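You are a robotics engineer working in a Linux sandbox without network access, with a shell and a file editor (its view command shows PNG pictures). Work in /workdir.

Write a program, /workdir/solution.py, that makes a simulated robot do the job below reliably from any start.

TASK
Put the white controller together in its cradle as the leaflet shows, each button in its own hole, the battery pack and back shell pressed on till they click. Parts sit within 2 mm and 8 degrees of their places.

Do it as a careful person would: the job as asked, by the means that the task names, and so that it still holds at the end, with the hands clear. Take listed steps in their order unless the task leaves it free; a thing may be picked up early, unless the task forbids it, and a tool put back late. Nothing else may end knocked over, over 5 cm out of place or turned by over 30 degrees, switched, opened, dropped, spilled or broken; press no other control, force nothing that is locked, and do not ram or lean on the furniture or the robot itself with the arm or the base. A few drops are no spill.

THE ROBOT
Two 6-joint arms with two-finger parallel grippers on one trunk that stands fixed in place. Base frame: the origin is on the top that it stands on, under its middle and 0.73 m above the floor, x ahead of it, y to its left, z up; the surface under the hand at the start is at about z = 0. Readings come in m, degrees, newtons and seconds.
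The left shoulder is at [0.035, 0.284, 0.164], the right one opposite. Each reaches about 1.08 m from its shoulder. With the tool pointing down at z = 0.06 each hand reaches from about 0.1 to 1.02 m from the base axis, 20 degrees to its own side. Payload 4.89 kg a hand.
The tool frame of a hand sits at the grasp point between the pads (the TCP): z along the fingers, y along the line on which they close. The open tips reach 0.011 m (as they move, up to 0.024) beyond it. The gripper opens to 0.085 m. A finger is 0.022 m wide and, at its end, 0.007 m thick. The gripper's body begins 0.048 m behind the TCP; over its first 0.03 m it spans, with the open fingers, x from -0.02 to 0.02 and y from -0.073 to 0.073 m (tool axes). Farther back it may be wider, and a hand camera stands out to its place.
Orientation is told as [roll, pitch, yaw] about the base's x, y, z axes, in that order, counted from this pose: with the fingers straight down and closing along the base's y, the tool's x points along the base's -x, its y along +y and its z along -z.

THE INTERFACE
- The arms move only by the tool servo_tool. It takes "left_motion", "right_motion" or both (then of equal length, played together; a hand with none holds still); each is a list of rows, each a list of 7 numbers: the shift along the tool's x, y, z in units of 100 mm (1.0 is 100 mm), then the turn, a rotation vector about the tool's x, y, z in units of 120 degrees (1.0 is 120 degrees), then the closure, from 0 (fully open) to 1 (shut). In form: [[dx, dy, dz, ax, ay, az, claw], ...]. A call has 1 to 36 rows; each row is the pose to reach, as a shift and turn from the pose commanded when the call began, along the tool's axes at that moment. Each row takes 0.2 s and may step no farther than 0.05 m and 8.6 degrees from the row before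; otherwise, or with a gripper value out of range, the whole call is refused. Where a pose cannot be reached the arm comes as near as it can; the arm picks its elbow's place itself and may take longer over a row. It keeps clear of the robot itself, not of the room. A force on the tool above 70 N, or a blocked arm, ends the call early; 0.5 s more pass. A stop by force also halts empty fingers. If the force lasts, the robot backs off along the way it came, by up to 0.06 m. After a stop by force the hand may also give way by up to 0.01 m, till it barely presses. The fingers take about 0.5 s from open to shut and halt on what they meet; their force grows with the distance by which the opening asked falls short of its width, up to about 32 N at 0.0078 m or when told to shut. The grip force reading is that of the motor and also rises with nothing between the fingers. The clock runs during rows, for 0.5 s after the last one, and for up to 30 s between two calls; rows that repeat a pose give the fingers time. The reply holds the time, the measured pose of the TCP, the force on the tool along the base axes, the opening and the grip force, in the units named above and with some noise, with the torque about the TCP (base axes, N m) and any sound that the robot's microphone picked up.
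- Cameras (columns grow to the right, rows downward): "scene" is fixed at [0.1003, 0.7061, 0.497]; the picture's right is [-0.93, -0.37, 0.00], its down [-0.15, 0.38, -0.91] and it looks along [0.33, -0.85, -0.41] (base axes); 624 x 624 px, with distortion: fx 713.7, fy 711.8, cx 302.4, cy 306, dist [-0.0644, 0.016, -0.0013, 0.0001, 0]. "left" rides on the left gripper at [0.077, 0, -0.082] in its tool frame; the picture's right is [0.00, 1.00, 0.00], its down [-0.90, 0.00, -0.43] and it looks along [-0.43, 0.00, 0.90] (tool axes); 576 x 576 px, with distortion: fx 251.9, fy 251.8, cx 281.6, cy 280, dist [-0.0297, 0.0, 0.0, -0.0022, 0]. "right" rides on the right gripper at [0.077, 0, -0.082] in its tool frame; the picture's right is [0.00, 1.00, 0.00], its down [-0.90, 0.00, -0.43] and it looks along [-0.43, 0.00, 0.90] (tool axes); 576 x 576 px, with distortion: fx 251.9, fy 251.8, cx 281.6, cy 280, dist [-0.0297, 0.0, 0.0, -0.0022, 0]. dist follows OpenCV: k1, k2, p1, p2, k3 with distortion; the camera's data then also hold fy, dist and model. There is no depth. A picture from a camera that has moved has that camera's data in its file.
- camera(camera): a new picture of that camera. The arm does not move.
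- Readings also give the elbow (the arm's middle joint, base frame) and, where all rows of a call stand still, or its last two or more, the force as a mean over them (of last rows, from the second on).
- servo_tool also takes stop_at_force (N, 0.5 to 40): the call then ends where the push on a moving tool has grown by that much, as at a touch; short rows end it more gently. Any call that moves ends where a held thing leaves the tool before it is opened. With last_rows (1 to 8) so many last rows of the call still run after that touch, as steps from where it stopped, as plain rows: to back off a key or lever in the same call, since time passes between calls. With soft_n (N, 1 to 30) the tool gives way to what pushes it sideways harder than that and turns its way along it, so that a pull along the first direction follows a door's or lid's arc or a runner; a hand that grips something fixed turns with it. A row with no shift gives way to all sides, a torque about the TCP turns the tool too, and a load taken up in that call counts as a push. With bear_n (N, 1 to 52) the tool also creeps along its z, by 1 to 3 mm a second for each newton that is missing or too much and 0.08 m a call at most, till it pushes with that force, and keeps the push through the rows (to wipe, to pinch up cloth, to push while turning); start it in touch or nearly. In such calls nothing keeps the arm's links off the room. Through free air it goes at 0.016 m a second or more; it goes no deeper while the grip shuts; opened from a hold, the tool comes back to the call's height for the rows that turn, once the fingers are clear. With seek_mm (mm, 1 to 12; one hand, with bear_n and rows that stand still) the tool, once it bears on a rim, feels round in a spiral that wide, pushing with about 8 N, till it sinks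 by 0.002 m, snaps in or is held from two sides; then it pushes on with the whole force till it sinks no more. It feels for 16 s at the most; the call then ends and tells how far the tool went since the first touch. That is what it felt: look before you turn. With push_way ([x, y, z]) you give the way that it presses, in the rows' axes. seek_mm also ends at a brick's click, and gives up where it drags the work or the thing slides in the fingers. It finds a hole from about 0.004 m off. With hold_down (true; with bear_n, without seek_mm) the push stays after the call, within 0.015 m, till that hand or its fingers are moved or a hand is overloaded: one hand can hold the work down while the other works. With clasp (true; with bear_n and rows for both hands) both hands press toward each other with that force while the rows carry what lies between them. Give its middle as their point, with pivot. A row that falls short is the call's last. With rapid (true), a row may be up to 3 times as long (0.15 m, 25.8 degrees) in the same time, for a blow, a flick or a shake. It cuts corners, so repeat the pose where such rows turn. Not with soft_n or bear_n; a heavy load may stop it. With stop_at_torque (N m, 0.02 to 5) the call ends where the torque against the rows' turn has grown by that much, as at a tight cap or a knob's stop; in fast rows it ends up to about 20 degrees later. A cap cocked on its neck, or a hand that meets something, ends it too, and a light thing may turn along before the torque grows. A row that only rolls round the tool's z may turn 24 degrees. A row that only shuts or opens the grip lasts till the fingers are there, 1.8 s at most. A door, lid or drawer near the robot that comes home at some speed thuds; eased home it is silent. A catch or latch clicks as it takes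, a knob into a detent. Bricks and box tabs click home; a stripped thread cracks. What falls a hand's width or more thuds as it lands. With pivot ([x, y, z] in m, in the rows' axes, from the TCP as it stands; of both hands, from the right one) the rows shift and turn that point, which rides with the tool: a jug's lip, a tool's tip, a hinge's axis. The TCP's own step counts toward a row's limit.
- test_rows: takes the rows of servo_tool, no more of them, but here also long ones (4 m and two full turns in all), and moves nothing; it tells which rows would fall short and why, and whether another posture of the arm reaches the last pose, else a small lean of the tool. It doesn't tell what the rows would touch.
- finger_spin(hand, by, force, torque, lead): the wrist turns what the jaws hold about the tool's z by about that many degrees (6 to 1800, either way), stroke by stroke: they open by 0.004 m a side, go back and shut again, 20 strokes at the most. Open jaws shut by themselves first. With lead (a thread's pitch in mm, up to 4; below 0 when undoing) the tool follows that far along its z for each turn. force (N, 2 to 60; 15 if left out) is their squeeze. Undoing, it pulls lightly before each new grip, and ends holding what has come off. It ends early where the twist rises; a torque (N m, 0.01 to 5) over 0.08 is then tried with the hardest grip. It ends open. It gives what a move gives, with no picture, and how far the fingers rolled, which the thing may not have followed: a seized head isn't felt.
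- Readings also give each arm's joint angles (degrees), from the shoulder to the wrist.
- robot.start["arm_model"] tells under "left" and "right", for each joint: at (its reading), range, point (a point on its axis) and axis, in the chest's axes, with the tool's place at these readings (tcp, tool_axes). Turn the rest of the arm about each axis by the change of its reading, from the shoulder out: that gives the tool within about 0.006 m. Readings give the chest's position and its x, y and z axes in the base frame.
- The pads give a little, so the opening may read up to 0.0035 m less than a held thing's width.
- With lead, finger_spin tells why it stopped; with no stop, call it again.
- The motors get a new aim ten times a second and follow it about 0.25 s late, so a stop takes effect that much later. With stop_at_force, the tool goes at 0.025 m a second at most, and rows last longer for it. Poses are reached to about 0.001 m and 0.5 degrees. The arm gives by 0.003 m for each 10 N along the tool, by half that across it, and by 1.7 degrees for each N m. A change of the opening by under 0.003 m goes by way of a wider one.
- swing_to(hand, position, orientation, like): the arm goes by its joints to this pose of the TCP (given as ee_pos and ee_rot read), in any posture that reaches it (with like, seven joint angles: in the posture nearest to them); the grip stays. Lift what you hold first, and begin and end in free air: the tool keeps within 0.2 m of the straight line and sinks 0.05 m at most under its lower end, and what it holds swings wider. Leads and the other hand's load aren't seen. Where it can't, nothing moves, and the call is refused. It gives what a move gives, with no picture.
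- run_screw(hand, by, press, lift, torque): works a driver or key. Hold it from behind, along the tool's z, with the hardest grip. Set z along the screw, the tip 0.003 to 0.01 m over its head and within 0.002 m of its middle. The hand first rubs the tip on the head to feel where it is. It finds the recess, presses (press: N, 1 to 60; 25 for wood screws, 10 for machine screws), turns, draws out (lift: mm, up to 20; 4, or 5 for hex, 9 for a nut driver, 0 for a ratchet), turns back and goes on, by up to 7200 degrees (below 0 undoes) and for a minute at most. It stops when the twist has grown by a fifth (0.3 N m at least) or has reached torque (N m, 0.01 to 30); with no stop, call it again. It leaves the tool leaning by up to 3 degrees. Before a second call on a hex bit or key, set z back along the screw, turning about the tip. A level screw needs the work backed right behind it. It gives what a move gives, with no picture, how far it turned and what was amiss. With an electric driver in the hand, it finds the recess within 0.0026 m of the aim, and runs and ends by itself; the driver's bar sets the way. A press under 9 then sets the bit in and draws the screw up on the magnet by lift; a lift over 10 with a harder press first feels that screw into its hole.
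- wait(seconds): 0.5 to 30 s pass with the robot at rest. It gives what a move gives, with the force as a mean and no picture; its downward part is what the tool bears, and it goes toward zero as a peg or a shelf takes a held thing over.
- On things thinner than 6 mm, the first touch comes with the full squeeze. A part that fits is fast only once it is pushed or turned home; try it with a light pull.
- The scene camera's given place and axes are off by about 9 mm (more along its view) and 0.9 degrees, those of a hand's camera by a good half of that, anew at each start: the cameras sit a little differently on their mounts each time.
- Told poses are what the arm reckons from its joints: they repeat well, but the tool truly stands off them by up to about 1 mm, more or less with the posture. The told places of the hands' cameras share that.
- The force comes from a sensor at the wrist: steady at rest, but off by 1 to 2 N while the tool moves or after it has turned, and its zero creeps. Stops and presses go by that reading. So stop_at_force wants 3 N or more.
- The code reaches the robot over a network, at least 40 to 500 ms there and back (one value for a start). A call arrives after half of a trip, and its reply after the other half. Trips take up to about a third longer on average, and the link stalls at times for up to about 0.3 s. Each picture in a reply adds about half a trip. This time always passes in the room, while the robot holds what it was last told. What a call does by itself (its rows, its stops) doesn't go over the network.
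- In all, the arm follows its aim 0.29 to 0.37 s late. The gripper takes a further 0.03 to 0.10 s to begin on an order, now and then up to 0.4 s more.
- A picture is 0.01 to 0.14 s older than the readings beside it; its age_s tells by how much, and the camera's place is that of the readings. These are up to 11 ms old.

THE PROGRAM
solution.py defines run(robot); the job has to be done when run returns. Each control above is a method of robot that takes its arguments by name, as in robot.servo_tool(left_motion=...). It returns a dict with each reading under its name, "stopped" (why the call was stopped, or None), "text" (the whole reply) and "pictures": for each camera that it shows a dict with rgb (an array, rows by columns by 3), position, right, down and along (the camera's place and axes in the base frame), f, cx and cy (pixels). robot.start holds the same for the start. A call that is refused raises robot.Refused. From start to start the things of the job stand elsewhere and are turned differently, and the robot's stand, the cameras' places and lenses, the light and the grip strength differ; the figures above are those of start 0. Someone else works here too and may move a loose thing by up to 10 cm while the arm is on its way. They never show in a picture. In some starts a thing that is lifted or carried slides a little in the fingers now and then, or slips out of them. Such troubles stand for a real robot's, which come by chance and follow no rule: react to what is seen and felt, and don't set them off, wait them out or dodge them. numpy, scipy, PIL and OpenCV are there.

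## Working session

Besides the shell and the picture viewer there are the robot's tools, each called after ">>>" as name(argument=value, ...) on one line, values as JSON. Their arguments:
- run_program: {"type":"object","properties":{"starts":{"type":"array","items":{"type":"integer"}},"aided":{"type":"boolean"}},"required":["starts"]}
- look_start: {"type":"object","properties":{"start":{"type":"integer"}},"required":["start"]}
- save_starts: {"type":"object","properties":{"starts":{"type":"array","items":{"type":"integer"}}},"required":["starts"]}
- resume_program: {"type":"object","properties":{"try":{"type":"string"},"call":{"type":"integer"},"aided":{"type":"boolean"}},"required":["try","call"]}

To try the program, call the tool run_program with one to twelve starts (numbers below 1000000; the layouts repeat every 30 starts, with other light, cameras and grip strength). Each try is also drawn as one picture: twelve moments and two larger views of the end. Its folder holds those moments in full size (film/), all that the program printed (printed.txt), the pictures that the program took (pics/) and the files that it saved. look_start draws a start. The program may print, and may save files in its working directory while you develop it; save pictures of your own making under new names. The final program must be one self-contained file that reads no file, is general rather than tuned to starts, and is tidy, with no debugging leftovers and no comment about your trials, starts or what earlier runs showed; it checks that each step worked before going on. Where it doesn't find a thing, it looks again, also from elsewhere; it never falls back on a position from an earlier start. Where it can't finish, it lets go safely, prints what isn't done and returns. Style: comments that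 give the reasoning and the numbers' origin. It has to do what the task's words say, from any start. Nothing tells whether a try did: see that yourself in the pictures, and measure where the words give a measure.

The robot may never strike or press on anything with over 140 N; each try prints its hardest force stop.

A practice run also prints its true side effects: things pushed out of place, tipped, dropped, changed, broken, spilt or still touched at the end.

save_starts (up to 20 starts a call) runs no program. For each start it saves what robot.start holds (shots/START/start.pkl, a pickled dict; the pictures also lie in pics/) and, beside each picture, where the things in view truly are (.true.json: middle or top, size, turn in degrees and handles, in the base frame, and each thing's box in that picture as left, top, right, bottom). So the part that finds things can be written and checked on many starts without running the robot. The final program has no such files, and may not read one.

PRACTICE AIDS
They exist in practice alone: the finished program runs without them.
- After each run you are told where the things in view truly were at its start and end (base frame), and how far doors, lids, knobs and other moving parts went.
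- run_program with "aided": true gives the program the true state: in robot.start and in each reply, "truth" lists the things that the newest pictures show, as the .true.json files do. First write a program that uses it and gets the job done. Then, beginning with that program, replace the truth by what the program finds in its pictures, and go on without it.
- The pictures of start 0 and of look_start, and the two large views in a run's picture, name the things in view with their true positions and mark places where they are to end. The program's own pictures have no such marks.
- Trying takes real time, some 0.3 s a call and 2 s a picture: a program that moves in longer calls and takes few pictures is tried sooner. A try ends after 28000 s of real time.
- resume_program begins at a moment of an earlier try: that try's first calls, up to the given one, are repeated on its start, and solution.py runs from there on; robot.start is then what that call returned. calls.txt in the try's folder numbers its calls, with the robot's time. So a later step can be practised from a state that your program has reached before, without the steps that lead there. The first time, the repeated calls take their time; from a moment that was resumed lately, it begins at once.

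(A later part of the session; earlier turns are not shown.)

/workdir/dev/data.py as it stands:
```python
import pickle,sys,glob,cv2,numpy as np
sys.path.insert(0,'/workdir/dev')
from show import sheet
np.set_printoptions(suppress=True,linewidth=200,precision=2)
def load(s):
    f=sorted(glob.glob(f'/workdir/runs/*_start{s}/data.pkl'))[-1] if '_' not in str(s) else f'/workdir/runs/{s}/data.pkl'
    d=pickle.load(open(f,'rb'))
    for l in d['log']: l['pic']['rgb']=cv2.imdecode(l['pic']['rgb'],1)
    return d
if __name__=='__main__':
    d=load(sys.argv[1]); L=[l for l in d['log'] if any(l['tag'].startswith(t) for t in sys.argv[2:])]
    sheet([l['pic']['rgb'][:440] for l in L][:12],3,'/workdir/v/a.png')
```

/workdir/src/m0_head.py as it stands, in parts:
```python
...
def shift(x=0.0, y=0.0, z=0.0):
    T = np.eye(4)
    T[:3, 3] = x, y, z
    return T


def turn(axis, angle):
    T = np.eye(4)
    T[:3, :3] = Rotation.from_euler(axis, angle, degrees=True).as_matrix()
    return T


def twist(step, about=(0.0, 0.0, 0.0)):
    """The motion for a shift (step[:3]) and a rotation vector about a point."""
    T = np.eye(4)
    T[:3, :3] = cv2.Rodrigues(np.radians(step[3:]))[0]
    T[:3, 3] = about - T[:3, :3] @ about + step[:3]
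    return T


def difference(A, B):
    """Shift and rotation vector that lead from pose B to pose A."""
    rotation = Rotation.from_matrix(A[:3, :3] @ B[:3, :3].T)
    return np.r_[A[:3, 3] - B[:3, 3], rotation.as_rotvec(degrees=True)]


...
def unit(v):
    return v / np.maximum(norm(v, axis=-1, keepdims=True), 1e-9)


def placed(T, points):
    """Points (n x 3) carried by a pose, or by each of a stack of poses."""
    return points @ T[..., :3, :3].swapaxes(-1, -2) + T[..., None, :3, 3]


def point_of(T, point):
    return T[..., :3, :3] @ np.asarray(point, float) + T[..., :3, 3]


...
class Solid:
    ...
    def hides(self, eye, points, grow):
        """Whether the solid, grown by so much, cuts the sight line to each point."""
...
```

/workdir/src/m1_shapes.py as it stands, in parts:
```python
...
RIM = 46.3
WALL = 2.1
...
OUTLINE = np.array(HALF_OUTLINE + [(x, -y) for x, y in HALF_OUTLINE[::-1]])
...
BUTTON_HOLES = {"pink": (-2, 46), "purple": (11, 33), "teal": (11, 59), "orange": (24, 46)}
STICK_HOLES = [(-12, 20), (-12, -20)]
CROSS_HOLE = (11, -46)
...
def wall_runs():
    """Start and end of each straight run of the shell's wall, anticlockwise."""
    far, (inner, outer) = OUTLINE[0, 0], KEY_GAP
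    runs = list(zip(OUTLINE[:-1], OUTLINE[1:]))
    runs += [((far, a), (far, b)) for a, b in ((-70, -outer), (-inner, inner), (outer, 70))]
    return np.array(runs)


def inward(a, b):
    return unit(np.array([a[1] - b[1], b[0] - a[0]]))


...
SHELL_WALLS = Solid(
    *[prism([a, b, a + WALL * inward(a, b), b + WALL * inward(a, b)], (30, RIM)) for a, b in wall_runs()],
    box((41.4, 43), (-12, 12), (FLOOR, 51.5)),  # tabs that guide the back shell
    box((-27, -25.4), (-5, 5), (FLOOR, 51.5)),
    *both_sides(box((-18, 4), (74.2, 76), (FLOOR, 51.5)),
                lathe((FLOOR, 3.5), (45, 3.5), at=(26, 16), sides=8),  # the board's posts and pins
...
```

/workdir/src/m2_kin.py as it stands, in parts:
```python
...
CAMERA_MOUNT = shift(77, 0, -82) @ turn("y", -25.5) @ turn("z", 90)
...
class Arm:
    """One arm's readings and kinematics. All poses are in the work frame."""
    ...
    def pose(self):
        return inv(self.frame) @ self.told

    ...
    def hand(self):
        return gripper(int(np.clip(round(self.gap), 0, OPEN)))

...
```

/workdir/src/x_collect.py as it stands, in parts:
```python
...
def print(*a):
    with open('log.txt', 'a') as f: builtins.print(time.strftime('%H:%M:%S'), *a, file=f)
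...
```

View /workdir/v/a.png

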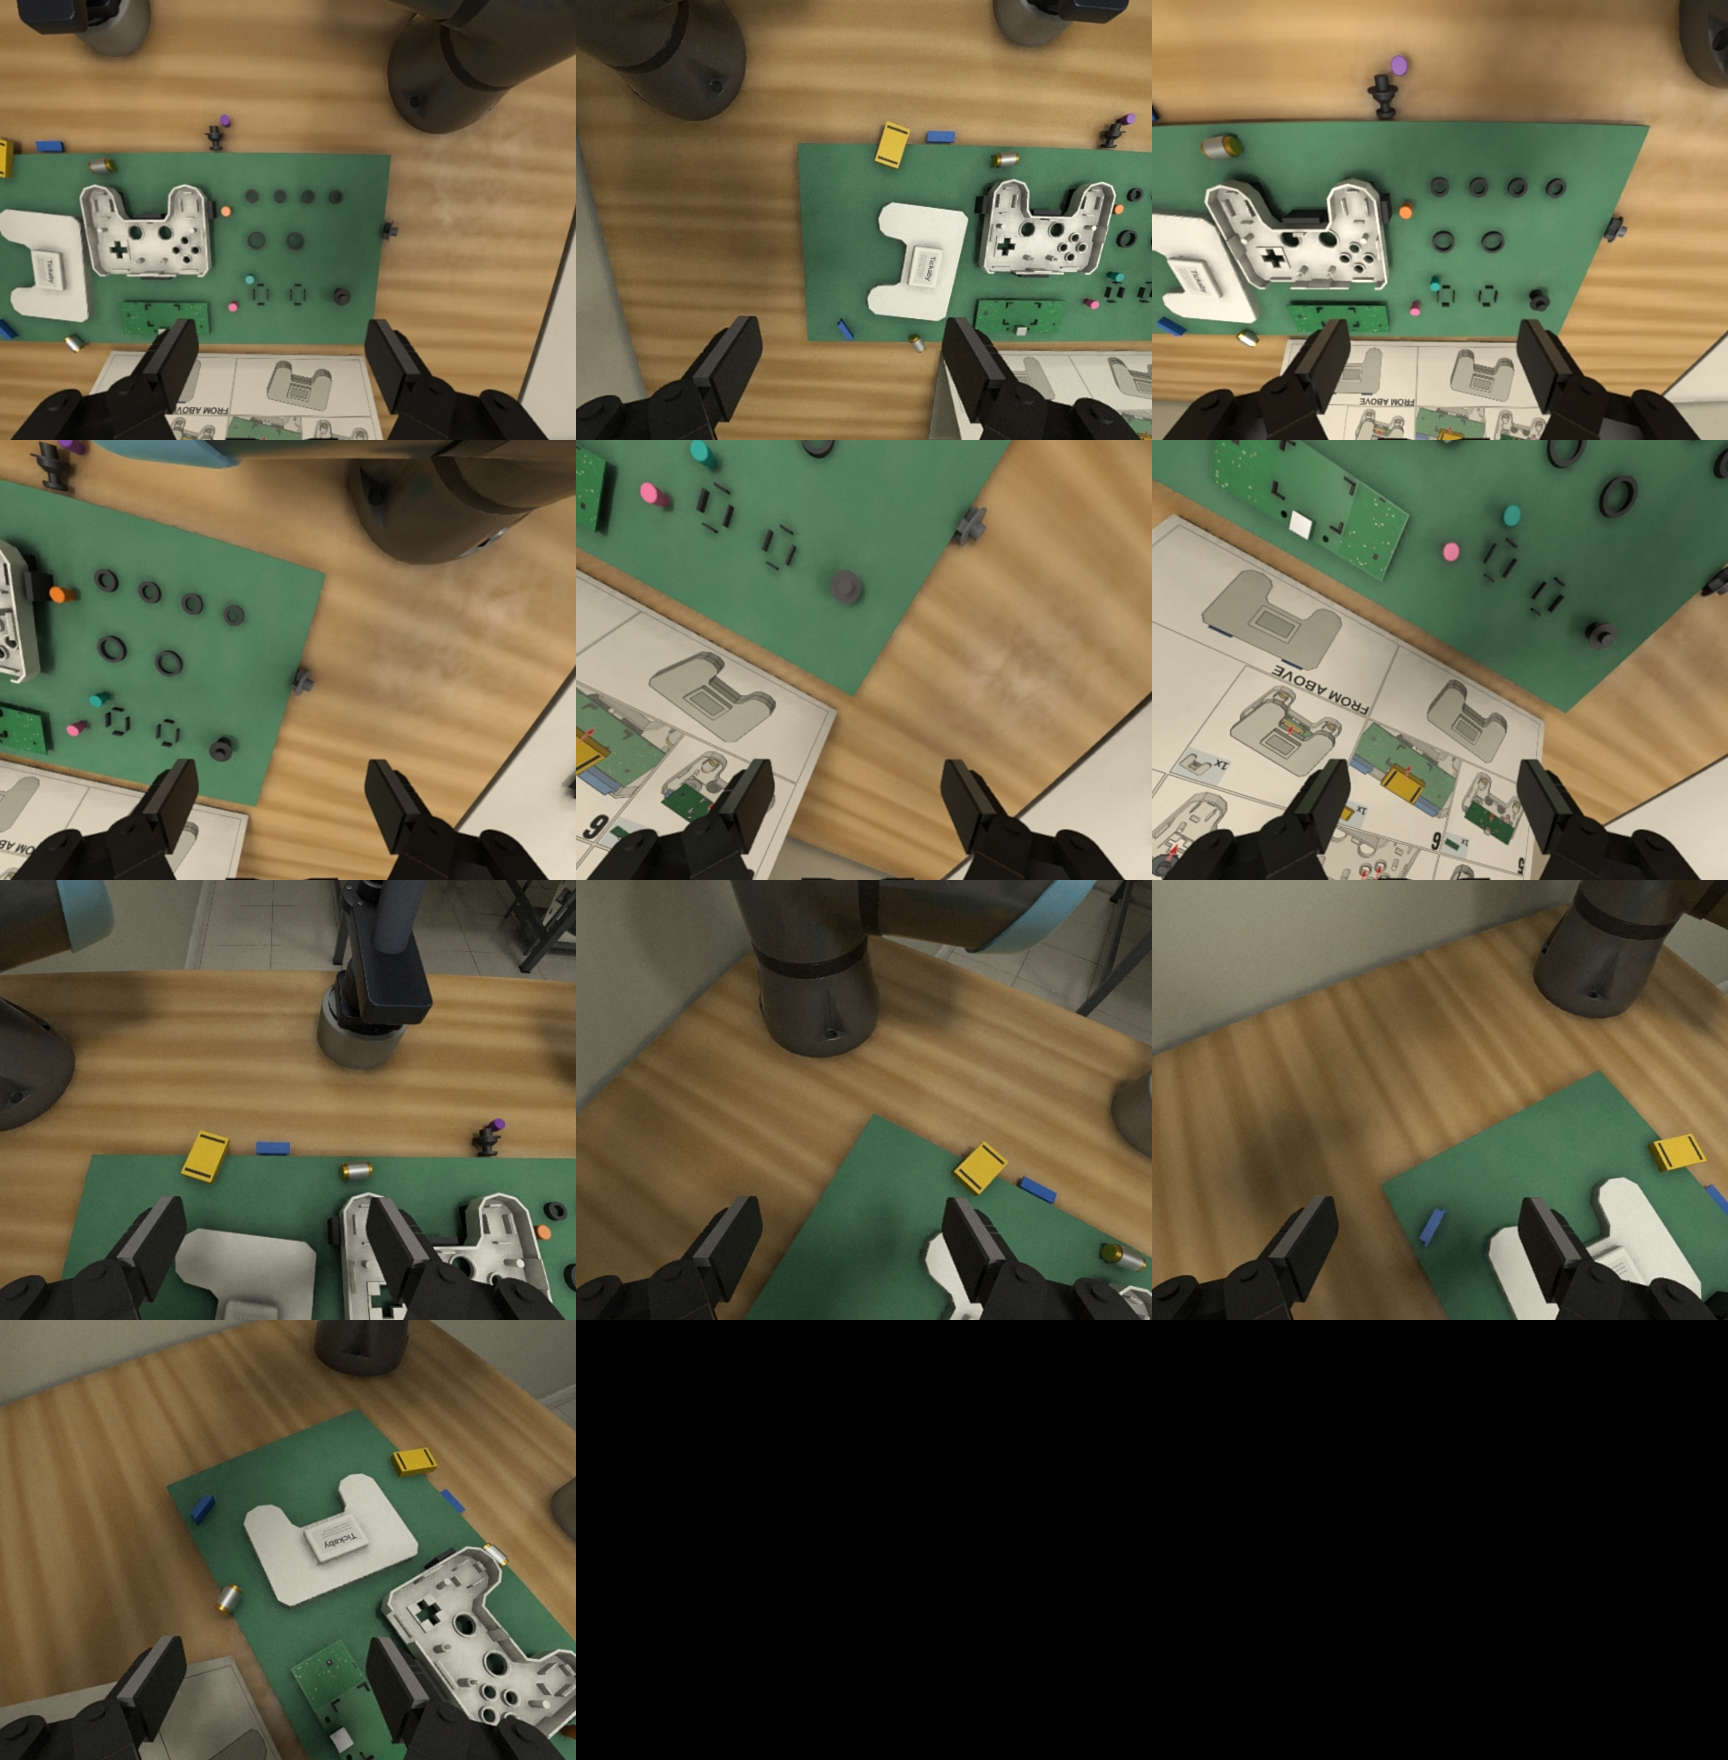

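>>> run_program(starts=[0,1,3,4,10,11,13,16], aided=true)

```text
start 0: the program ran to its end; ended at 247 s after 165 calls; force stops 0; side effects: none; picture: runs/009_start0/film.png
truly, at the start (base frame, m): orange button middle [0.357, 0.227, 0.009], turned 145.0 degrees; teal button middle [0.381, 0.17, 0.023], turned -12.0 degrees; purple button middle [0.298, 0.188, 0.023], turned 73.0 degrees; pink button middle [0.183, -0.077, 0.009], turned 27.0 degrees; thumb stick middle [0.199, 0.093, 0.011], turned -103.0 degrees; thumb stick middle [0.493, 0.13, 0.028], turned -138.0 degrees; cross pad middle [0.178, -0.006, 0.009], turned 103.0 degrees; rumble motor middle [0.337, 0.189, 0.023], turned 109.0 degrees; rumble motor middle [0.231, -0.19, 0.023], turned -35.0 degrees; shoulder key middle [0.3, -0.018, 0.02], turned -152.0 degrees; shoulder key middle [0.471, -0.255, 0.02], turned 116.0 degrees; circuit board middle [0.447, -0.115, 0.029], turned -90.0 degrees; battery pack middle [0.172, -0.201, 0.005], turned -5.0 degrees; back shell middle [0.388, -0.413, 0.026], turned -173.0 degrees; controller leaflet middle [0.618, -0.115, 0.133], turned -90.0 degrees
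truly, at the end (base frame, m): orange button middle [0.357, 0.227, 0.009], turned 145.0 degrees; teal button middle [0.381, 0.17, 0.023], turned -12.0 degrees; purple button middle [0.298, 0.188, 0.023], turned 73.0 degrees; pink button middle [0.183, -0.077, 0.009], turned 27.0 degrees; thumb stick middle [0.199, 0.093, 0.011], turned -103.0 degrees; thumb stick middle [0.493, 0.13, 0.028], turned -138.0 degrees; cross pad middle [0.178, -0.006, 0.009], turned 103.0 degrees; rumble motor middle [0.337, 0.189, 0.023], turned 109.0 degrees; rumble motor middle [0.246, -0.245, 0.023], turned 2.0 degrees; shoulder key middle [0.3, -0.018, 0.02], turned -152.0 degrees; shoulder key middle [0.471, -0.255, 0.02], turned 116.0 degrees; circuit board middle [0.447, -0.115, 0.029], turned -90.0 degrees; battery pack middle [0.172, -0.201, 0.005], turned -5.0 degrees; back shell middle [0.388, -0.413, 0.026], turned -173.0 degrees; front shell middle [0.317, -0.115, 0.041], turned -90.0 degrees; green work board middle [0.355, -0.115, 0.019], turned -90.0 degrees

start 1: the program ran to its end; ended at 274 s after 163 calls; force stops 0; side effects: none; picture: runs/009_start1/film.png
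truly, at the start (base frame, m): orange button middle [0.147, -0.015, 0.006], turned 82.0 degrees; teal button middle [0.383, 0.071, 0.023], turned 180.0 degrees; purple button middle [0.292, 0.203, 0.023], turned 41.0 degrees; pink button middle [0.282, 0.318, 0.006], turned -88.0 degrees; thumb stick middle [0.22, 0.293, 0.028], turned 160.0 degrees; thumb stick middle [0.139, 0.231, 0.014], turned 23.0 degrees; cross pad middle [0.362, 0.237, 0.023], turned 124.0 degrees; rumble motor middle [0.302, 0.14, 0.023], turned 12.0 degrees; rumble motor middle [0.411, 0.169, 0.023], turned 141.0 degrees; shoulder key middle [0.336, 0.091, 0.02], turned 89.0 degrees; shoulder key middle [0.146, -0.053, 0.006], turned 21.0 degrees; circuit board middle [0.397, -0.015, 0.029], turned -90.0 degrees; battery pack middle [0.224, -0.238, 0.019], turned 66.0 degrees; back shell middle [0.332, -0.22, 0.026], turned -90.0 degrees; controller leaflet middle [0.574, 0.078, 0.133], turned -88.0 degrees; green work board middle [0.305, -0.015, 0.019], turned -90.0 degrees
truly, at the end (base frame, m): orange button middle [0.147, -0.015, 0.006], turned 82.0 degrees; teal button middle [0.383, 0.071, 0.023], turned 180.0 degrees; purple button middle [0.292, 0.203, 0.023], turned 41.0 degrees; pink button middle [0.282, 0.318, 0.006], turned -88.0 degrees; thumb stick middle [0.22, 0.293, 0.028], turned 160.0 degrees; thumb stick middle [0.139, 0.231, 0.014], turned 23.0 degrees; cross pad middle [0.362, 0.237, 0.023], turned 124.0 degrees; rumble motor middle [0.302, 0.14, 0.023], turned 12.0 degrees; rumble motor middle [0.411, 0.169, 0.023], turned 141.0 degrees; shoulder key middle [0.336, 0.091, 0.02], turned 89.0 degrees; shoulder key middle [0.146, -0.053, 0.006], turned 21.0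 degrees; circuit board middle [0.397, -0.015, 0.029], turned -90.0 degrees; battery pack middle [0.224, -0.238, 0.019], turned 66.0 degrees; back shell middle [0.332, -0.22, 0.026], turned -90.0 degrees; green work board middle [0.305, -0.015, 0.019], turned -90.0 degrees; front shell middle [0.266, -0.015, 0.041], turned -90.0 degrees

start 3: the program ran to its end; ended at 272 s after 167 calls; force stops 0; side effects: none; picture: runs/009_start3/film.png
truly, at the start (base frame, m): orange button middle [0.233, 0.176, 0.023], turned -117.0 degrees; teal button middle [0.375, 0.255, 0.023], turned 97.0 degrees; purple button middle [0.182, 0.186, 0.009], turned -28.0 degrees; pink button middle [0.24, 0.329, 0.009], turned 27.0 degrees; thumb stick middle [0.229, -0.097, 0.028], turned 21.0 degrees; thumb stick middle [0.315, 0.344, 0.014], turned -167.0 degrees; cross pad middle [0.488, 0.143, 0.023], turned 123.0 degrees; rumble motor middle [0.194, 0.14, 0.009], turned 113.0 degrees; rumble motor middle [0.483, 0.242, 0.023], turned 90.0 degrees; shoulder key middle [0.18, -0.27, 0.006], turned 127.0 degrees; shoulder key middle [0.277, -0.366, 0.006], turned -113.0 degrees; circuit board middle [0.447, -0.015, 0.029], turned -90.0 degrees; battery pack middle [0.206, -0.174, 0.015], turned 46.0 degrees; back shell middle [0.411, -0.18, 0.026], turned -13.0 degrees; controller leaflet middle [0.628, -0.033, 0.133], turned -90.0 degrees; front shell middle [0.316, -0.015, 0.041], turned -90.0 degrees
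truly, at the end (base frame, m): orange button middle [0.233, 0.176, 0.023], turned -117.0 degrees; teal button middle [0.375, 0.255, 0.023], turned 97.0 degrees; purple button middle [0.182, 0.186, 0.009], turned -28.0 degrees; pink button middle [0.24, 0.329, 0.009], turned 27.0 degrees; thumb stick middle [0.229, -0.097, 0.028], turned 21.0 degrees; thumb stick middle [0.315, 0.344, 0.014], turned -167.0 degrees; cross pad middle [0.488, 0.143, 0.023], turned 123.0 degrees; rumble motor middle [0.194, 0.14, 0.009], turned 113.0 degrees; rumble motor middle [0.483, 0.242, 0.023], turned 90.0 degrees; shoulder key middle [0.18, -0.27, 0.006], turned 127.0 degrees; shoulder key middle [0.277, -0.366, 0.006], turned -113.0 degrees; circuit board middle [0.447, -0.015, 0.029], turned -90.0 degrees; battery pack middle [0.206, -0.174, 0.015], turned 46.0 degrees; back shell middle [0.411, -0.18, 0.026], turned -13.0 degrees; front shell middle [0.316, -0.015, 0.041], turned -90.0 degrees; green work board middle [0.355, -0.015, 0.019], turned -90.0 degrees

start 4: the program ran to its end; ended at 330 s after 235 calls; force stops 0; side effects: none; picture: runs/009_start4/film.png
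truly, at the start (base frame, m): orange button middle [0.479, 0.321, 0.023], turned -150.0 degrees; teal button middle [0.323, 0.316, 0.023], turned 132.0 degrees; purple button middle [0.184, 0.381, 0.009], turned -112.0 degrees; pink button middle [0.188, 0.161, 0.009], turned -63.0 degrees; thumb stick middle [0.202, 0.014, 0.014], turned -10.0 degrees; thumb stick middle [0.195, 0.104, 0.014], turned 115.0 degrees; cross pad middle [0.202, 0.235, 0.014], turned 87.0 degrees; rumble motor middle [0.511, 0.124, 0.009], turned -8.0 degrees; rumble motor middle [0.433, 0.354, 0.023], turned -3.0 degrees; shoulder key middle [0.487, -0.086, 0.02], turned -2.0 degrees; shoulder key middle [0.239, 0.011, 0.02], turned 68.0 degrees; circuit board middle [0.447, 0.085, 0.029], turned -90.0 degrees; battery pack middle [0.492, -0.031, 0.019], turned 130.0 degrees; back shell middle [0.225, -0.258, 0.021], turned 162.0 degrees; controller leaflet middle [0.63, 0.085, 0.133], turned -90.0 degrees; front shell middle [0.316, 0.085, 0.041], turned -90.0 degrees
truly, at the end (base frame, m): orange button middle [0.479, 0.321, 0.023], turned -150.0 degrees; teal button middle [0.323, 0.316, 0.023], turned 132.0 degrees; purple button middle [0.184, 0.381, 0.009], turned -112.0 degrees; pink button middle [0.188, 0.161, 0.009], turned -63.0 degrees; thumb stick middle [0.202, 0.014, 0.014], turned -10.0 degrees; thumb stick middle [0.195, 0.104, 0.014], turned 115.0 degrees; cross pad middle [0.202, 0.235, 0.014], turned 87.0 degrees; rumble motor middle [0.511, 0.124, 0.009], turned -8.0 degrees; rumble motor middle [0.433, 0.354, 0.023], turned -3.0 degrees; shoulder key middle [0.487, -0.086, 0.02], turned -2.0 degrees; shoulder key middle [0.25, 0.087, 0.02], turned 71.0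 degrees; circuit board middle [0.447, 0.085, 0.029], turned -90.0 degrees; battery pack middle [0.492, -0.031, 0.019], turned 130.0 degrees; back shell middle [0.225, -0.258, 0.021], turned 162.0 degrees; front shell middle [0.316, 0.085, 0.041], turned -90.0 degrees; green work board middle [0.355, 0.085, 0.019], turned -90.0 degrees

start 10: the program ran to its end; ended at 295 s after 162 calls; force stops 0; side effects: none; picture: runs/009_start10/film.png
truly, at the start (base frame, m): orange button middle [0.198, -0.116, 0.006], turned -82.0 degrees; pink button middle [0.232, -0.059, 0.023], turned -111.0 degrees; thumb stick middle [0.363, 0.117, 0.028], turned 51.0 degrees; thumb stick middle [0.39, 0.271, 0.014], turned 80.0 degrees; cross pad middle [0.428, 0.217, 0.023], turned -128.0 degrees; rumble motor middle [0.523, 0.154, 0.009], turned 8.0 degrees; rumble motor middle [0.184, -0.056, 0.009], turned -4.0 degrees; shoulder key middle [0.193, 0.017, 0.006], turned 119.0 degrees; shoulder key middle [0.291, -0.407, 0.006], turned -163.0 degrees; circuit board middle [0.447, -0.065, 0.029], turned -90.0 degrees; battery pack middle [0.218, -0.274, 0.019], turned -34.0 degrees; back shell middle [0.415, -0.294, 0.026], turned -70.0 degrees; controller leaflet middle [0.625, -0.067, 0.133], turned -90.0 degrees; green work board middle [0.355, -0.065, 0.019], turned -90.0 degrees; front shell middle [0.317, -0.065, 0.041], turned -90.0 degrees
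truly, at the end (base frame, m): orange button middle [0.198, -0.116, 0.006], turned -82.0 degrees; teal button middle [0.167, 0.104, 0.009], turned 88.0 degrees; purple button middle [0.193, 0.225, 0.009], turned -120.0 degrees; pink button middle [0.232, -0.059, 0.023], turned -111.0 degrees; thumb stick middle [0.39, 0.271, 0.014], turned 80.0 degrees; cross pad middle [0.428, 0.217, 0.023], turned -128.0 degrees; rumble motor middle [0.523, 0.154, 0.009], turned 8.0 degrees; rumble motor middle [0.184, -0.056, 0.009], turned -4.0 degrees; shoulder key middle [0.193, 0.017, 0.006], turned 119.0 degrees; shoulder key middle [0.291, -0.407, 0.006], turned -163.0 degrees; circuit board middle [0.447, -0.065, 0.029], turned -90.0 degrees; battery pack middle [0.218, -0.274, 0.019], turned -34.0 degrees; back shell middle [0.415, -0.294, 0.026], turned -70.0 degrees; front shell middle [0.317, -0.065, 0.041], turned -90.0 degrees; green work board middle [0.355, -0.065, 0.019], turned -90.0 degrees; controller leaflet middle [0.625, -0.067, 0.133], turned -90.0 degrees

start 11: the program ran to its end; ended at 243 s after 164 calls; force stops 0; side effects: none; picture: runs/009_start11/film.png
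truly, at the start (base frame, m): orange button middle [0.201, 0.304, 0.009], turned 119.0 degrees; teal button middle [0.236, -0.017, 0.023], turned 35.0 degrees; purple button middle [0.363, 0.186, 0.023], turned 81.0 degrees; pink button middle [0.207, 0.165, 0.009], turned 138.0 degrees; thumb stick middle [0.492, 0.132, 0.028], turned 109.0 degrees; thumb stick middle [0.328, 0.333, 0.014], turned 70.0 degrees; cross pad middle [0.245, 0.114, 0.023], turned 134.0 degrees; rumble motor middle [0.241, 0.292, 0.023], turned -17.0 degrees; rumble motor middle [0.191, -0.015, 0.009], turned 167.0 degrees; shoulder key middle [0.223, -0.281, 0.02], turned 106.0 degrees; shoulder key middle [0.205, -0.103, 0.004], turned -77.0 degrees; circuit board middle [0.447, -0.015, 0.029], turned -90.0 degrees; battery pack middle [0.412, -0.139, 0.019], turned -52.0 degrees; back shell middle [0.402, -0.274, 0.026], turned -110.0 degrees; controller leaflet middle [0.63, -0.015, 0.133], turned -90.0 degrees; front shell middle [0.316, -0.015, 0.041], turned -90.0 degrees
truly, at the end (base frame, m): orange button middle [0.201, 0.304, 0.009], turned 119.0 degrees; teal button middle [0.236, -0.017, 0.023], turned 35.0 degrees; purple button middle [0.363, 0.186, 0.023], turned 81.0 degrees; pink button middle [0.207, 0.165, 0.009], turned 138.0 degrees; thumb stick middle [0.492, 0.132, 0.028], turned 109.0 degrees; thumb stick middle [0.328, 0.333, 0.014], turned 70.0 degrees; cross pad middle [0.245, 0.114, 0.023], turned 134.0 degrees; rumble motor middle [0.241, 0.292, 0.023], turned -17.0 degrees; rumble motor middle [0.191, -0.015, 0.009], turned 167.0 degrees; shoulder key middle [0.223, -0.281, 0.02], turned 106.0 degrees; shoulder key middle [0.205, -0.103, 0.004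], turned -77.0 degrees; circuit board middle [0.447, -0.015, 0.029], turned -90.0 degrees; battery pack middle [0.412, -0.139, 0.019], turned -52.0 degrees; back shell middle [0.402, -0.274, 0.026], turned -110.0 degrees; front shell middle [0.316, -0.015, 0.041], turned -90.0 degrees; green work board middle [0.355, -0.015, 0.019], turned -90.0 degrees

start 13: the program ran to its end; ended at 256 s after 154 calls; force stops 0; side effects: none; picture: runs/009_start13/film.png
truly, at the start (base frame, m): orange button middle [0.474, 0.17, 0.023], turned -159.0 degrees; teal button middle [0.322, 0.323, 0.009], turned 35.0 degrees; purple button middle [0.506, 0.163, 0.009], turned -19.0 degrees; pink button middle [0.196, 0.237, 0.009], turned 51.0 degrees; thumb stick middle [0.206, -0.071, 0.014], turned 139.0 degrees; thumb stick middle [0.193, 0.147, 0.014], turned -53.0 degrees; cross pad middle [0.377, 0.325, 0.009], turned -154.0 degrees; rumble motor middle [0.454, 0.267, 0.023], turned 133.0 degrees; rumble motor middle [0.257, 0.325, 0.009], turned 143.0 degrees; shoulder key middle [0.266, -0.028, 0.02], turned 75.0 degrees; shoulder key middle [0.174, 0.026, 0.004], turned -116.0 degrees; circuit board middle [0.447, -0.015, 0.029], turned -90.0 degrees; battery pack middle [0.231, -0.168, 0.019], turned -93.0 degrees; back shell middle [0.375, -0.2, 0.026], turned 89.0 degrees; controller leaflet middle [0.63, -0.015, 0.133], turned -90.0 degrees; front shell middle [0.316, -0.015, 0.041], turned -90.0 degrees
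truly, at the end (base frame, m): orange button middle [0.474, 0.17, 0.023], turned -159.0 degrees; teal button middle [0.322, 0.323, 0.009], turned 35.0 degrees; purple button middle [0.506, 0.163, 0.009], turned -19.0 degrees; pink button middle [0.196, 0.237, 0.009], turned 51.0 degrees; thumb stick middle [0.193, 0.147, 0.014], turned -53.0 degrees; cross pad middle [0.377, 0.325, 0.009], turned -154.0 degrees; rumble motor middle [0.454, 0.267, 0.023], turned 133.0 degrees; rumble motor middle [0.287, 0.417, 0.009], turned 150.0 degrees; shoulder key middle [0.266, -0.028, 0.02], turned 75.0 degrees; circuit board middle [0.447, -0.015, 0.029], turned -90.0 degrees; battery pack middle [0.231, -0.168, 0.019], turned -93.0 degrees; back shell middle [0.375, -0.2, 0.026], turned 89.0 degrees; front shell middle [0.316, -0.015, 0.041], turned -90.0 degrees; green work board middle [0.355, -0.015, 0.019], turned -90.0 degrees; controller leaflet middle [0.63, -0.015, 0.133], turned -90.0 degrees

start 16: the program ran to its end; ended at 301 s after 163 calls; force stops 0; side effects: none; picture: runs/009_start16/film.png
truly, at the start (base frame, m): orange button middle [0.191, -0.088, 0.009], turned -30.0 degrees; teal button middle [0.288, 0.272, 0.023], turned -153.0 degrees; purple button middle [0.172, -0.183, 0.009], turned 1.0 degrees; pink button middle [0.225, 0.181, 0.023], turned 25.0 degrees; thumb stick middle [0.199, 0.124, 0.011], turned -79.0 degrees; thumb stick middle [0.36, 0.222, 0.028], turned 94.0 degrees; cross pad middle [0.481, 0.186, 0.023], turned 121.0 degrees; rumble motor middle [0.47, 0.235, 0.023], turned -96.0 degrees; rumble motor middle [0.303, 0.32, 0.009], turned -177.0 degrees; shoulder key middle [0.282, -0.106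, 0.02], turned -177.0 degrees; shoulder key middle [0.2, -0.278, 0.014], turned -19.0 degrees; circuit board middle [0.447, -0.015, 0.029], turned -90.0 degrees; battery pack middle [0.281, -0.161, 0.019], turned -158.0 degrees; back shell middle [0.433, -0.224, 0.026], turned 4.0 degrees; controller leaflet middle [0.63, -0.015, 0.133], turned -90.0 degrees; front shell middle [0.316, -0.015, 0.041], turned -90.0 degrees
truly, at the end (base frame, m): orange button middle [0.191, -0.088, 0.009], turned -30.0 degrees; teal button middle [0.288, 0.272, 0.023], turned -153.0 degrees; pink button middle [0.225, 0.181, 0.023], turned 25.0 degrees; thumb stick middle [0.199, 0.124, 0.011], turned -79.0 degrees; thumb stick middle [0.36, 0.222, 0.028], turned 94.0 degrees; cross pad middle [0.481, 0.186, 0.023], turned 121.0 degrees; rumble motor middle [0.47, 0.235, 0.023], turned -96.0 degrees; rumble motor middle [0.303, 0.32, 0.009], turned -177.0 degrees; shoulder key middle [0.2, -0.278, 0.014], turned -19.0 degrees; circuit board middle [0.447, -0.015, 0.029], turned -90.0 degrees; battery pack middle [0.281, -0.161, 0.019], turned -158.0 degrees; back shell middle [0.433, -0.224, 0.026], turned 4.0 degrees; front shell middle [0.316, -0.015, 0.041], turned -90.0 degrees; green work board middle [0.355, -0.015, 0.019], turned -90.0 degrees; controller leaflet middle [0.63, -0.015, 0.133], turned -90.0 degrees
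```

```bash
cd /workdir/runs; for d in 009*; do echo $d $(head -1 $d/log.txt | cut -c1-8) $(tail -1 $d/log.txt | cut -c1-8); grep -E '!!|no view|Error' $d/log.txt; done
```

```text
009_start0 23:12:34 23:18:54
009_start1 23:12:04 23:19:06
009_start10 23:12:39 23:19:45
009_start11 23:12:03 23:18:37
009_start13 23:12:38 23:19:06
009_start16 23:12:07 23:19:36
009_start3 23:12:35 23:19:27
009_start4 23:12:00 23:20:56
23:19:33   !! no free way for the right arm
23:19:49   !! no free way for the right arm
23:20:04   !! no free way for the right arm
23:20:04 no view purple button#0
23:20:19   !! no free way for the right arm
23:20:35   !! no free way for the right arm
23:20:49   !! no free way for the right arm
23:20:49 no view purple button#0
```

```bash
cd /workdir/src
cat > m4_view.py <<'E'


# ---------------------------------------------------------------------- pictures

class View:
    """A hand camera's picture, and where the camera and both hands stood."""

    def __init__(self, arm, picture):
        self.arm = arm
        self.told = arm.told
        self.hands = [(each, each.told, each.hand) for each in (arm, arm.other)]
        self.rgb = np.asarray(picture["rgb"], np.float32)
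        self.size = np.array(self.rgb.shape[1::-1])
        self.focal = np.array([picture["f"], picture.get("fy", picture["f"])])
        self.centre = np.array([picture["cx"], picture["cy"]])
        self.dist = np.array(picture.get("dist", np.zeros(5)), float)
        self.reckon()

    def reckon(self):
        """Puts the camera where the arm's readings and the calibration say that it was."""
        self.pose = inv(self.arm.frame) @ self.told @ self.arm.mount

    @property
    def eye(self):
        return self.pose[:3, 3]

    def project(self, points):
        c = (points - self.eye) @ self.pose[:3, :3]
        xy = c[..., :2] / np.maximum(c[..., 2:], 1.0)
        xy = xy / np.maximum(1, norm(xy, axis=-1, keepdims=True) / 20)
        x, y = np.clip(xy[..., 0], -1.5, 1.5), np.clip(xy[..., 1], -1.5, 1.5)  # the lens model ends with the picture
        k1, k2, p1, p2, k3 = self.dist
        r2 = x * x + y * y
        skew = np.stack([2 * p1 * x * y + p2 * (r2 + 2 * x * x), p1 * (r2 + 2 * y * y) + 2 * p2 * x * y], -1)
        return (xy * (1 + r2 * (k1 + r2 * (k2 + r2 * k3)))[..., None] + skew) * self.focal + self.centre

    def rays(self, pixels):
        K = np.array([[self.focal[0], 0, self.centre[0]], [0, self.focal[1], self.centre[1]], [0, 0, 1]])
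        xy = cv2.undistortPoints(np.asarray(pixels, float).reshape(-1, 1, 2), K, self.dist)[:, 0]
        return unit(np.c_[xy, np.ones(len(xy))] @ self.pose[:3, :3].T)

    def hand_screens(self, grow=1.5):
        return [(hand.in_sight, inv(arm.frame) @ told, grow) for arm, told, hand in self.hands]

    def shows(self, points, screens=()):
        """Which points are in the picture and behind neither a hand nor a screen (solid, pose, grown by)."""
        pixels = self.project(points)
        seen = ((pixels > 4) & (pixels < self.size - 5)).all(1)
        for solid, T, grow in [*self.hand_screens(), *screens]:
            back = inv(T)
            eye, local = point_of(back, self.eye), placed(back, points)
            miss = norm(np.cross(unit(local - eye), solid.middle - eye), axis=1)
            near = seen & (miss < solid.radius + 2 * max(grow, 0))
            if near.any():
                seen[near] = ~solid.hides(eye, local[near], grow)
        return seen

    def slopes(self, points, normals):
        """Pixels along each normal for a mm that its point moves, in x, y and z."""
        moved = self.project(points[:, None] + 0.01 * np.eye(3)) - self.project(points)[:, None]
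        return (moved * normals[:, None]).sum(-1) / 0.01

    def normals(self, points, along, towards):
        """Pixels of edge points, and the edges' normals in the picture, on the side given."""
        pixels = self.project(points)
        normals = unit((self.project(points + 0.05 * along) - pixels)[:, ::-1] * (1, -1))
        side = ((self.project(points + 0.05 * towards) - pixels) * normals).sum(1, keepdims=True)
        return pixels, np.where(side < 0, -normals, normals)


def sample(image, pixels):
    pixels = np.asarray(pixels, np.float32)
    return cv2.remap(image, pixels[..., 0], pixels[..., 1], cv2.INTER_LINEAR, borderMode=cv2.BORDER_REPLICATE)


def steps_across(image, pixels, normals, reach):
    """The picture's change over 1.5 pixels at each half pixel along the normals, and those offsets."""
    offsets = np.arange(-reach - 1.25, reach + 1.3, 0.5)
    profile = sample(image, pixels[:, None] + normals[:, None] * offsets[:, None])
    return profile[:, 3:] - profile[:, :-3], offsets[3:] - 0.75


def best_step(strength, offsets, reach):
    """Where each row's strongest peak lies, near ones preferred, and how strong it is."""
    a, b, c = strength[:, :-2], strength[:, 1:-1], strength[:, 2:]
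    peaks = np.where((b > a) & (b >= c), b, 0)
    k = (peaks * np.exp(-(offsets[1:-1] / reach) ** 2)).argmax(1)
    a, b, c, peak = (v[np.arange(len(k)), k] for v in (a, b, c, peaks))
    return offsets[k + 1] + np.clip(0.25 * (a - c) / np.minimum(a - 2 * b + c, -1e-6), -0.5, 0.5), peak


def solve_edges(slopes, levers, offsets, weights, scale, stiffness, pull):
    """The shift and turn that lay edge points on the edges found, with stray ones discounted.

    A spring of the given stiffness draws the answer towards `pull`. Also gives the
    points' final weights and the information matrix of the edges alone.
    """
    J = np.c_[slopes, np.radians(np.cross(levers, slopes))]
    step = np.zeros(6)
    for loose in (2.5, 1.5, 1.0):
        w = weights / (1 + ((offsets - J @ step) / (scale * loose)) ** 2) ** 2
        information = J.T @ (J * w[:, None])
        step = np.linalg.solve(information + stiffness, J.T @ (w * offsets) + stiffness @ pull)
    return step, w, information


# ---------------------------------------------------- the front shell as a gauge

def shell_edges():
    """Points on the shell's crisp edges, the edges' directions, and the side on which each is white."""
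    rows = []

    def straight(a, b, z, white):
        n = max(2, round(norm(b - a) / 2.5))
        for share in (np.arange(n) + 0.8) / (n + 0.6):
            rows.append(((*(a + share * (b - a)), z), (*unit(b - a), 0), (*white, 0)))

    def circle(at, radius, z):
        for angle in np.arange(0, 2 * np.pi, 2.0 / radius):
            out = np.array([np.cos(angle), np.sin(angle)])
            rows.append(((*(at + radius * out), z), (-out[1], out[0], 0), (*out, 0)))

    for a, b in wall_runs():
        inner = inward(a, b)
        straight(a, b, RIM, inner)
        straight(a, b, 30.0, inner)
        straight(a + WALL * inner, b + WALL * inner, RIM, -inner)
    for hole in BUTTON_HOLES.values():
        circle(hole, 5.1, 35.9)
    for hole in STICK_HOLES:
        circle(hole, 9.4, 34.3)
    quarter = np.array([12 - 4.4j, 12 + 4.4j, 4.4 + 4.4j])
    cross = np.concatenate([quarter * 1j ** k for k in range(4)])
    cross = np.c_[cross.real, cross.imag] + CROSS_HOLE
    for a, b in zip(cross, np.roll(cross, -1, 0)):
        straight(a, b, 35.1, -inward(a, b))
    return np.array(rows).transpose(1, 0, 2)


SHELL_EDGES = shell_edges()


def gauge(view, reaches, slack, screens=()):
    """Corrects the camera's pose so that the shell's edges fit; gives the share that do, and their information.

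    `slack` is how many mm, and tenths of a degree, the pose may be off beforehand.
    """
    start, share, information = view.pose, 0.0, np.zeros((6, 6))
    at, along, white = SHELL_EDGES
    facing = ((view.eye - at) * white).sum(1) < -10
    seen = view.shows(at, [(SHELL_WALLS, np.eye(4), -0.3), *screens]) & (facing | (at[:, 2] > 31))
    at, along = at[seen], along[seen]
    white = white[seen]
    stiffness = 0.5 * np.diag(np.repeat([slack, slack / 10], 3) ** -2.0)
    for reach in reaches if len(at) > 30 else ():
        pixels, normals = view.normals(at, along, white)
        change, offsets = steps_across(view.rgb, pixels, normals, reach)
        offset, strength = best_step(change.mean(-1), offsets, reach)
        step, weights, information = solve_edges(-view.slopes(at, normals), at - view.eye, offset, strength > 6,
                                                 reach / 4, stiffness, difference(start, view.pose))
        view.pose = twist(step, view.eye) @ view.pose
        share = (weights > 0.2).mean()
    return share, information


def from_above(view, image, low, high, cell, z):
    """The picture laid on the plane at this height: rows along x, columns along y."""
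    x, y = np.meshgrid(*(np.arange(low[k], high[k], cell) for k in (0, 1)), indexing="ij")
    return sample(image, view.project(np.stack([x, y, 0 * x + z], -1)))


def spot_shell(view):
    """The front shell's pose in the arm's own frame, and the share of its edges that were seen there."""
    cell, low, half = 3.0, np.array([0, -450]), 38
    white = from_above(view, view.rgb.min(2), low, (650, 450), cell, 42.0)
    matches = []
    for yaw in range(0, 360, 6):
        pattern = np.zeros((2 * half + 1, 2 * half + 1), np.float32)
        outline, holes = ((np.array(xy) @ turn("z", yaw)[:2, :2].T / cell + half)[:, ::-1].round().astype(np.int32)
                          for xy in (OUTLINE, STICK_HOLES + [CROSS_HOLE]))
        cv2.fillPoly(pattern, [outline], 1.0)
        for hole in holes:
            cv2.circle(pattern, hole.tolist(), 3, -1.0, -1)  # these tell it from the back shell
        _, score, _, corner = cv2.minMaxLoc(cv2.matchTemplate(white, pattern, cv2.TM_CCOEFF_NORMED))
        matches.append((score, yaw, *(low + (np.array(corner[::-1]) + half) * cell)))
    camera, best = view.pose, (0.0, None)
    for _, yaw, x, y in sorted(matches)[-8:]:
        view.pose = inv(shift(x, y) @ turn("z", yaw)) @ camera
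        share, _ = gauge(view, (10, 8, 6, 4, 3, 2, 2), 20.0)
        if share > best[0]:
            T = view.arm.frame @ camera @ inv(view.pose)
            best = share, shift(*point_of(T, (0, 0, RIM))[:2]) @ turn("z", np.degrees(np.arctan2(T[1, 0], T[0, 0])))
    view.pose = camera
    return best


def calibrate(arm, sightings):
    """Finds the camera's mount and the shell's place from (told tool pose, camera pose, information)."""
    wander = np.diag(np.repeat([0.2, 0.05], 3) ** 2)  # of the true tool about the told one, from pose to pose
    roots = [np.linalg.cholesky(inv(wander + 0.2 * inv(information + 1e-6 * np.eye(6)))).T
             for _, _, information in sightings]
    frame = arm.frame

    def model(p):
        return CAMERA_MOUNT @ twist(p[:6]), frame @ shift(*p[6:9]) @ turn("z", p[9])

    def misfit(p):
        mount, shell = model(p)
        misses = [root @ difference(inv(shell) @ told @ mount, camera)
                  for root, (told, camera, _) in zip(roots, sightings)]
        return np.concatenate([*misses, p[:3] / 5.0, p[3:6] / 0.6, [shell[2, 3] / 1.5]])

    fit = least_squares(misfit, np.zeros(10), loss="soft_l1", f_scale=2.0, diff_step=None, x_scale=1.0)
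    arm.mount, arm.frame = model(fit.x)
    return np.sqrt(np.mean(fit.fun ** 2))
E
cat > ../dev/build.sh <<'E'
#!/bin/bash
cd /workdir/src; cat m[0-9]*.py > /workdir/dev/sol.py
E
chmod +x ../dev/build.sh; ../dev/build.sh; cd ../dev
cat > cal.py <<'E'
from data import *
from sol import *
import time
STARTS=[0,1,2,3,4,10,11,12,13,16,18]
def arms(d):
    A={k:Arm(k,d['start']) for k in ('left','right')}; A['left'].other=A['right']; A['right'].other=A['left']; return A
def view(A,l):
    a=A[l['side']]; a.told=l['told']; a.gap=l['gap']; a.other.told=l['other']; a.other.gap=l['ogap']; v=View(a,l['pic']); v.l=l; return v
if __name__=='__main__':
  out={}
  for s in STARTS:
    d=load(s); A=arms(d); t=time.time()
    sp=[spot_shell(view(A,l)) for l in d['log'] if l['tag']=='first']
    F=max(sp,key=lambda x:x[0])[1]; c=np.array(d['truth']['circuit board'][0]['centre'])*1000-(117,0,29)
    print(s,[(round(x[0],2),x[1][:3,3]-c) for x in sp],'%.1fs'%(time.time()-t))
    for a in A.values():
        a.frame=F; S=[]; sh=[]
        for l in d['log']:
            if l['side']==a.side and l['tag'] in('first','calib'):
                v=view(A,l); share,info=gauge(v,(16,12,8,6,4,3,2,1.5,1.5),20.); sh.append(round(float(share),2))
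                if share>.45: S.append((v.told,v.pose,info)); r=calibrate(a,S)
        print('   ',a.side,sh,'rms %.2f'%r,difference(a.frame,shift(*c)),difference(a.mount,CAMERA_MOUNT), np.array([norm(point_of(inv(a.frame)@t@a.mount@inv(p),(0,0,40))-(0,0,40)) for t,p,_ in S]))
        out[s,a.side]=(a.frame,a.mount)
  pickle.dump(out,open('cal.pkl','wb'))
E
python cal.py
```

```text
0 [(np.float64(0.88), array([-3.32, -0.99,  0.  ])), (np.float64(0.51), array([-1.53,  4.06,  0.  ]))] 0.5s
    left [0.77, 0.89, 0.83, 0.75, 0.68] rms 0.76 [ 0.2   0.22 -0.02  0.    0.    0.01] [-2.96  2.16 -0.92  0.22 -0.4   0.35] [1.26 0.11 0.13 0.18 0.34]
    right [0.39, 0.75, 0.62, 0.7, 0.69] rms 0.80 [ 0.58 -0.36  0.09  0.    0.   -0.31] [-0.55 -4.93 -0.5   0.03 -0.39  0.12] [0.11 0.13 0.13 0.22]
1 [(np.float64(0.82), array([ 3.94, -1.37,  0.  ])), (np.float64(0.34), array([  59.08, -198.3 ,    0.  ]))] 0.3s
    left [0.53, 0.84, 0.73, 0.71, 0.6] rms 1.02 [ 0.12 -0.07 -0.21  0.    0.   -0.1 ] [ 3.18  0.56  3.34 -0.06 -0.07  0.13] [1.26 0.24 0.14 0.19 0.21]
    right [0.52, 0.85, 0.7, 0.69, 0.8] rms 1.27 [-0.02  0.06 -0.6   0.    0.   -0.22] [-3.92 -1.84  3.22  0.59 -0.26  0.52] [0.39 0.37 0.37 0.42 0.11]
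2 [(np.float64(0.97), array([ 0.54, -3.61,  0.  ])), (np.float64(0.93), array([-7.79, -0.63,  0.  ]))] 0.4s
    left [0.87, 0.94, 0.88, 0.94, 0.92] rms 0.80 [ 0.06  0.2  -0.36  0.    0.   -0.03] [-0.91  4.76 -5.9   0.19  0.23  0.28] [0.84 0.26 0.14 0.16 0.28]
    right [0.85, 0.95, 0.82, 0.86, 0.88] rms 0.64 [ 0.18 -0.24  0.06  0.    0.   -0.07] [-3.58  1.13 -7.76  0.31 -0.74 -0.32] [0.3  0.09 0.31 0.1  0.14]
3 [(np.float64(0.51), array([-1.13, -2.05,  0.  ])), (np.float64(0.84), array([-7.37,  1.22,  0.  ]))] 0.3s
    left [0.43, 0.66, 0.57, 0.7, 0.64] rms 1.12 [0.03 0.18 0.66 0.   0.   0.1 ] [-1.31  2.14 -2.35  0.05 -0.01 -0.03] [0.21 0.15 0.12 0.25]
    right [0.65, 0.92, 0.74, 0.75, 0.85] rms 0.92 [-0.13  0.06  0.6   0.    0.    0.03] [-3.68 -0.01  3.52  0.13 -0.65  0.25] [0.37 0.12 0.2  0.27 0.26]
4 [(np.float64(0.91), array([0.27, 1.51, 0.  ])), (np.float64(0.54), array([ 0.24, -0.82,  0.  ]))] 0.4s
    left [0.86, 0.95, 0.86, 0.93, 0.91] rms 0.76 [ 0.06 -0.13 -0.79  0.    0.    0.06] [ 0.44 -2.49  7.45  0.14 -0.12 -0.39] [0.71 0.25 0.14 0.11 0.1 ]
    right [0.39, 0.74, 0.72, 0.64, 0.58] rms 0.92 [-0.15  0.05 -0.28  0.    0.   -0.06] [-0.76 -1.03 -5.26 -0.21  0.1  -0.14] [0.21 0.14 0.09 0.08]
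10 [(np.float64(0.86), array([0.55, 2.65, 0.  ])), (np.float64(0.89), array([ 0.68, -5.15,  0.  ]))] 0.4s
    left [0.63, 0.91, 0.83, 0.78, 0.63] rms 0.80 [-0.22  0.31 -0.61  0.    0.   -0.06] [-0.18 -1.72 -3.35 -0.05 -0.1   0.46] [0.49 0.01 0.11 0.19 0.09]
    right [0.74, 0.94, 0.76, 0.86, 0.86] rms 1.00 [0.46 0.17 0.36 0.   0.   0.03] [-1.97  1.47 -2.26 -0.5   0.36 -0.26] [0.7  0.31 0.09 0.13 0.24]
11 [(np.float64(0.71), array([ 7.63, -1.1 ,  0.  ])), (np.float64(0.43), array([-1.7 , -3.37,  0.  ]))] 0.3s
    left [0.51, 0.85, 0.71, 0.79, 0.83] rms 1.01 [0.13 0.47 0.65 0.   0.   0.02] [ 2.07  2.07 -5.46 -0.21  0.6   0.73] [0.36 0.06 0.42 0.06 0.18]
    right [0.41, 0.16, 0.6, 0.56, 0.59] rms 0.58 [ 0.14 -0.17 -0.21  0.    0.   -0.48] [-1.63  1.61 -1.61 -0.08 -0.37  0.05] [0.13 0.15 0.12]
12 [(np.float64(0.98), array([ 2.08, -0.34,  0.  ])), (np.float64(0.98), array([ 2.3 , -1.24,  0.  ]))] 0.4s
    left [0.96, 0.92, 0.88, 0.85, 0.71] rms 0.60 [-0.12  0.05  0.34  0.    0.   -0.01] [ 1.95  0.9  -0.96  0.21  0.08  0.07] [0.81 0.07 0.09 0.2  0.05]
    right [0.97, 0.91, 0.91, 0.86, 0.75] rms 0.50 [ 0.17 -0.15 -0.07  0.    0.   -0.1 ] [ 3.61  1.58  3.95  0.13 -0.51 -0.17] [0.21 0.07 0.14 0.17 0.3 ]
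13 [(np.float64(0.79), array([-10.12,  -7.51,   0.  ])), (np.float64(0.46), array([-0.33, -7.38,  0.  ]))] 0.4s
    left [0.54, 0.88, 0.26, 0.21, 0.14] rms 0.98 [-0.81 -6.18  0.64  0.    0.    0.07] [-4.91  0.08 -1.94 -0.11 -0.62 -0.21] [0.24 0.09]
    right [0.37, 0.68, 0.6, 0.59, 0.53] rms 1.38 [-0.92 -0.44  0.18  0.    0.   -0.05] [ 5.69  4.07 -2.44 -0.51 -0.99  0.11] [0.34 0.16 0.19 0.18]
16 [(np.float64(0.94), array([-2.35, -0.9 ,  0.  ])), (np.float64(0.45), array([-2.53, -1.8 ,  0.  ]))] 0.4s
    left [0.86, 0.94, 0.83, 0.91, 0.89] rms 0.84 [-0.58 -0.34 -1.67  0.    0.   -0.01] [-0.01  0.9  -2.26  0.35  0.01 -0.37] [0.7  0.2  0.23 0.15 0.11]
    right [0.42, 0.62, 0.56, 0.58, 0.5] rms 1.46 [ 0.   -0.08 -0.36  0.    0.   -0.09] [  2.73   0.88 -12.12  -0.22  -0.66   0.4 ] [0.37 0.27 0.13 0.29]
18 [(np.float64(0.93), array([-1.68, -0.71,  0.  ])), (np.float64(0.93), array([-7.52, -2.08,  0.  ]))] 0.4s
    left [0.68, 0.92, 0.77, 0.85, 0.83] rms 0.92 [-0.02 -0.13 -0.12  0.    0.   -0.01] [ 1.92 -0.27 -9.38  0.01 -0.18 -0.3 ] [0.9  0.25 0.1  0.23 0.3 ]
    right [0.8, 0.92, 0.87, 0.7, 0.67] rms 0.73 [-0.1   0.12  0.4   0.    0.   -0.11] [-4.09  2.54 -0.85  0.17 -0.83 -0.27] [0.3  0.23 0.21 0.11 0.2 ]
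```

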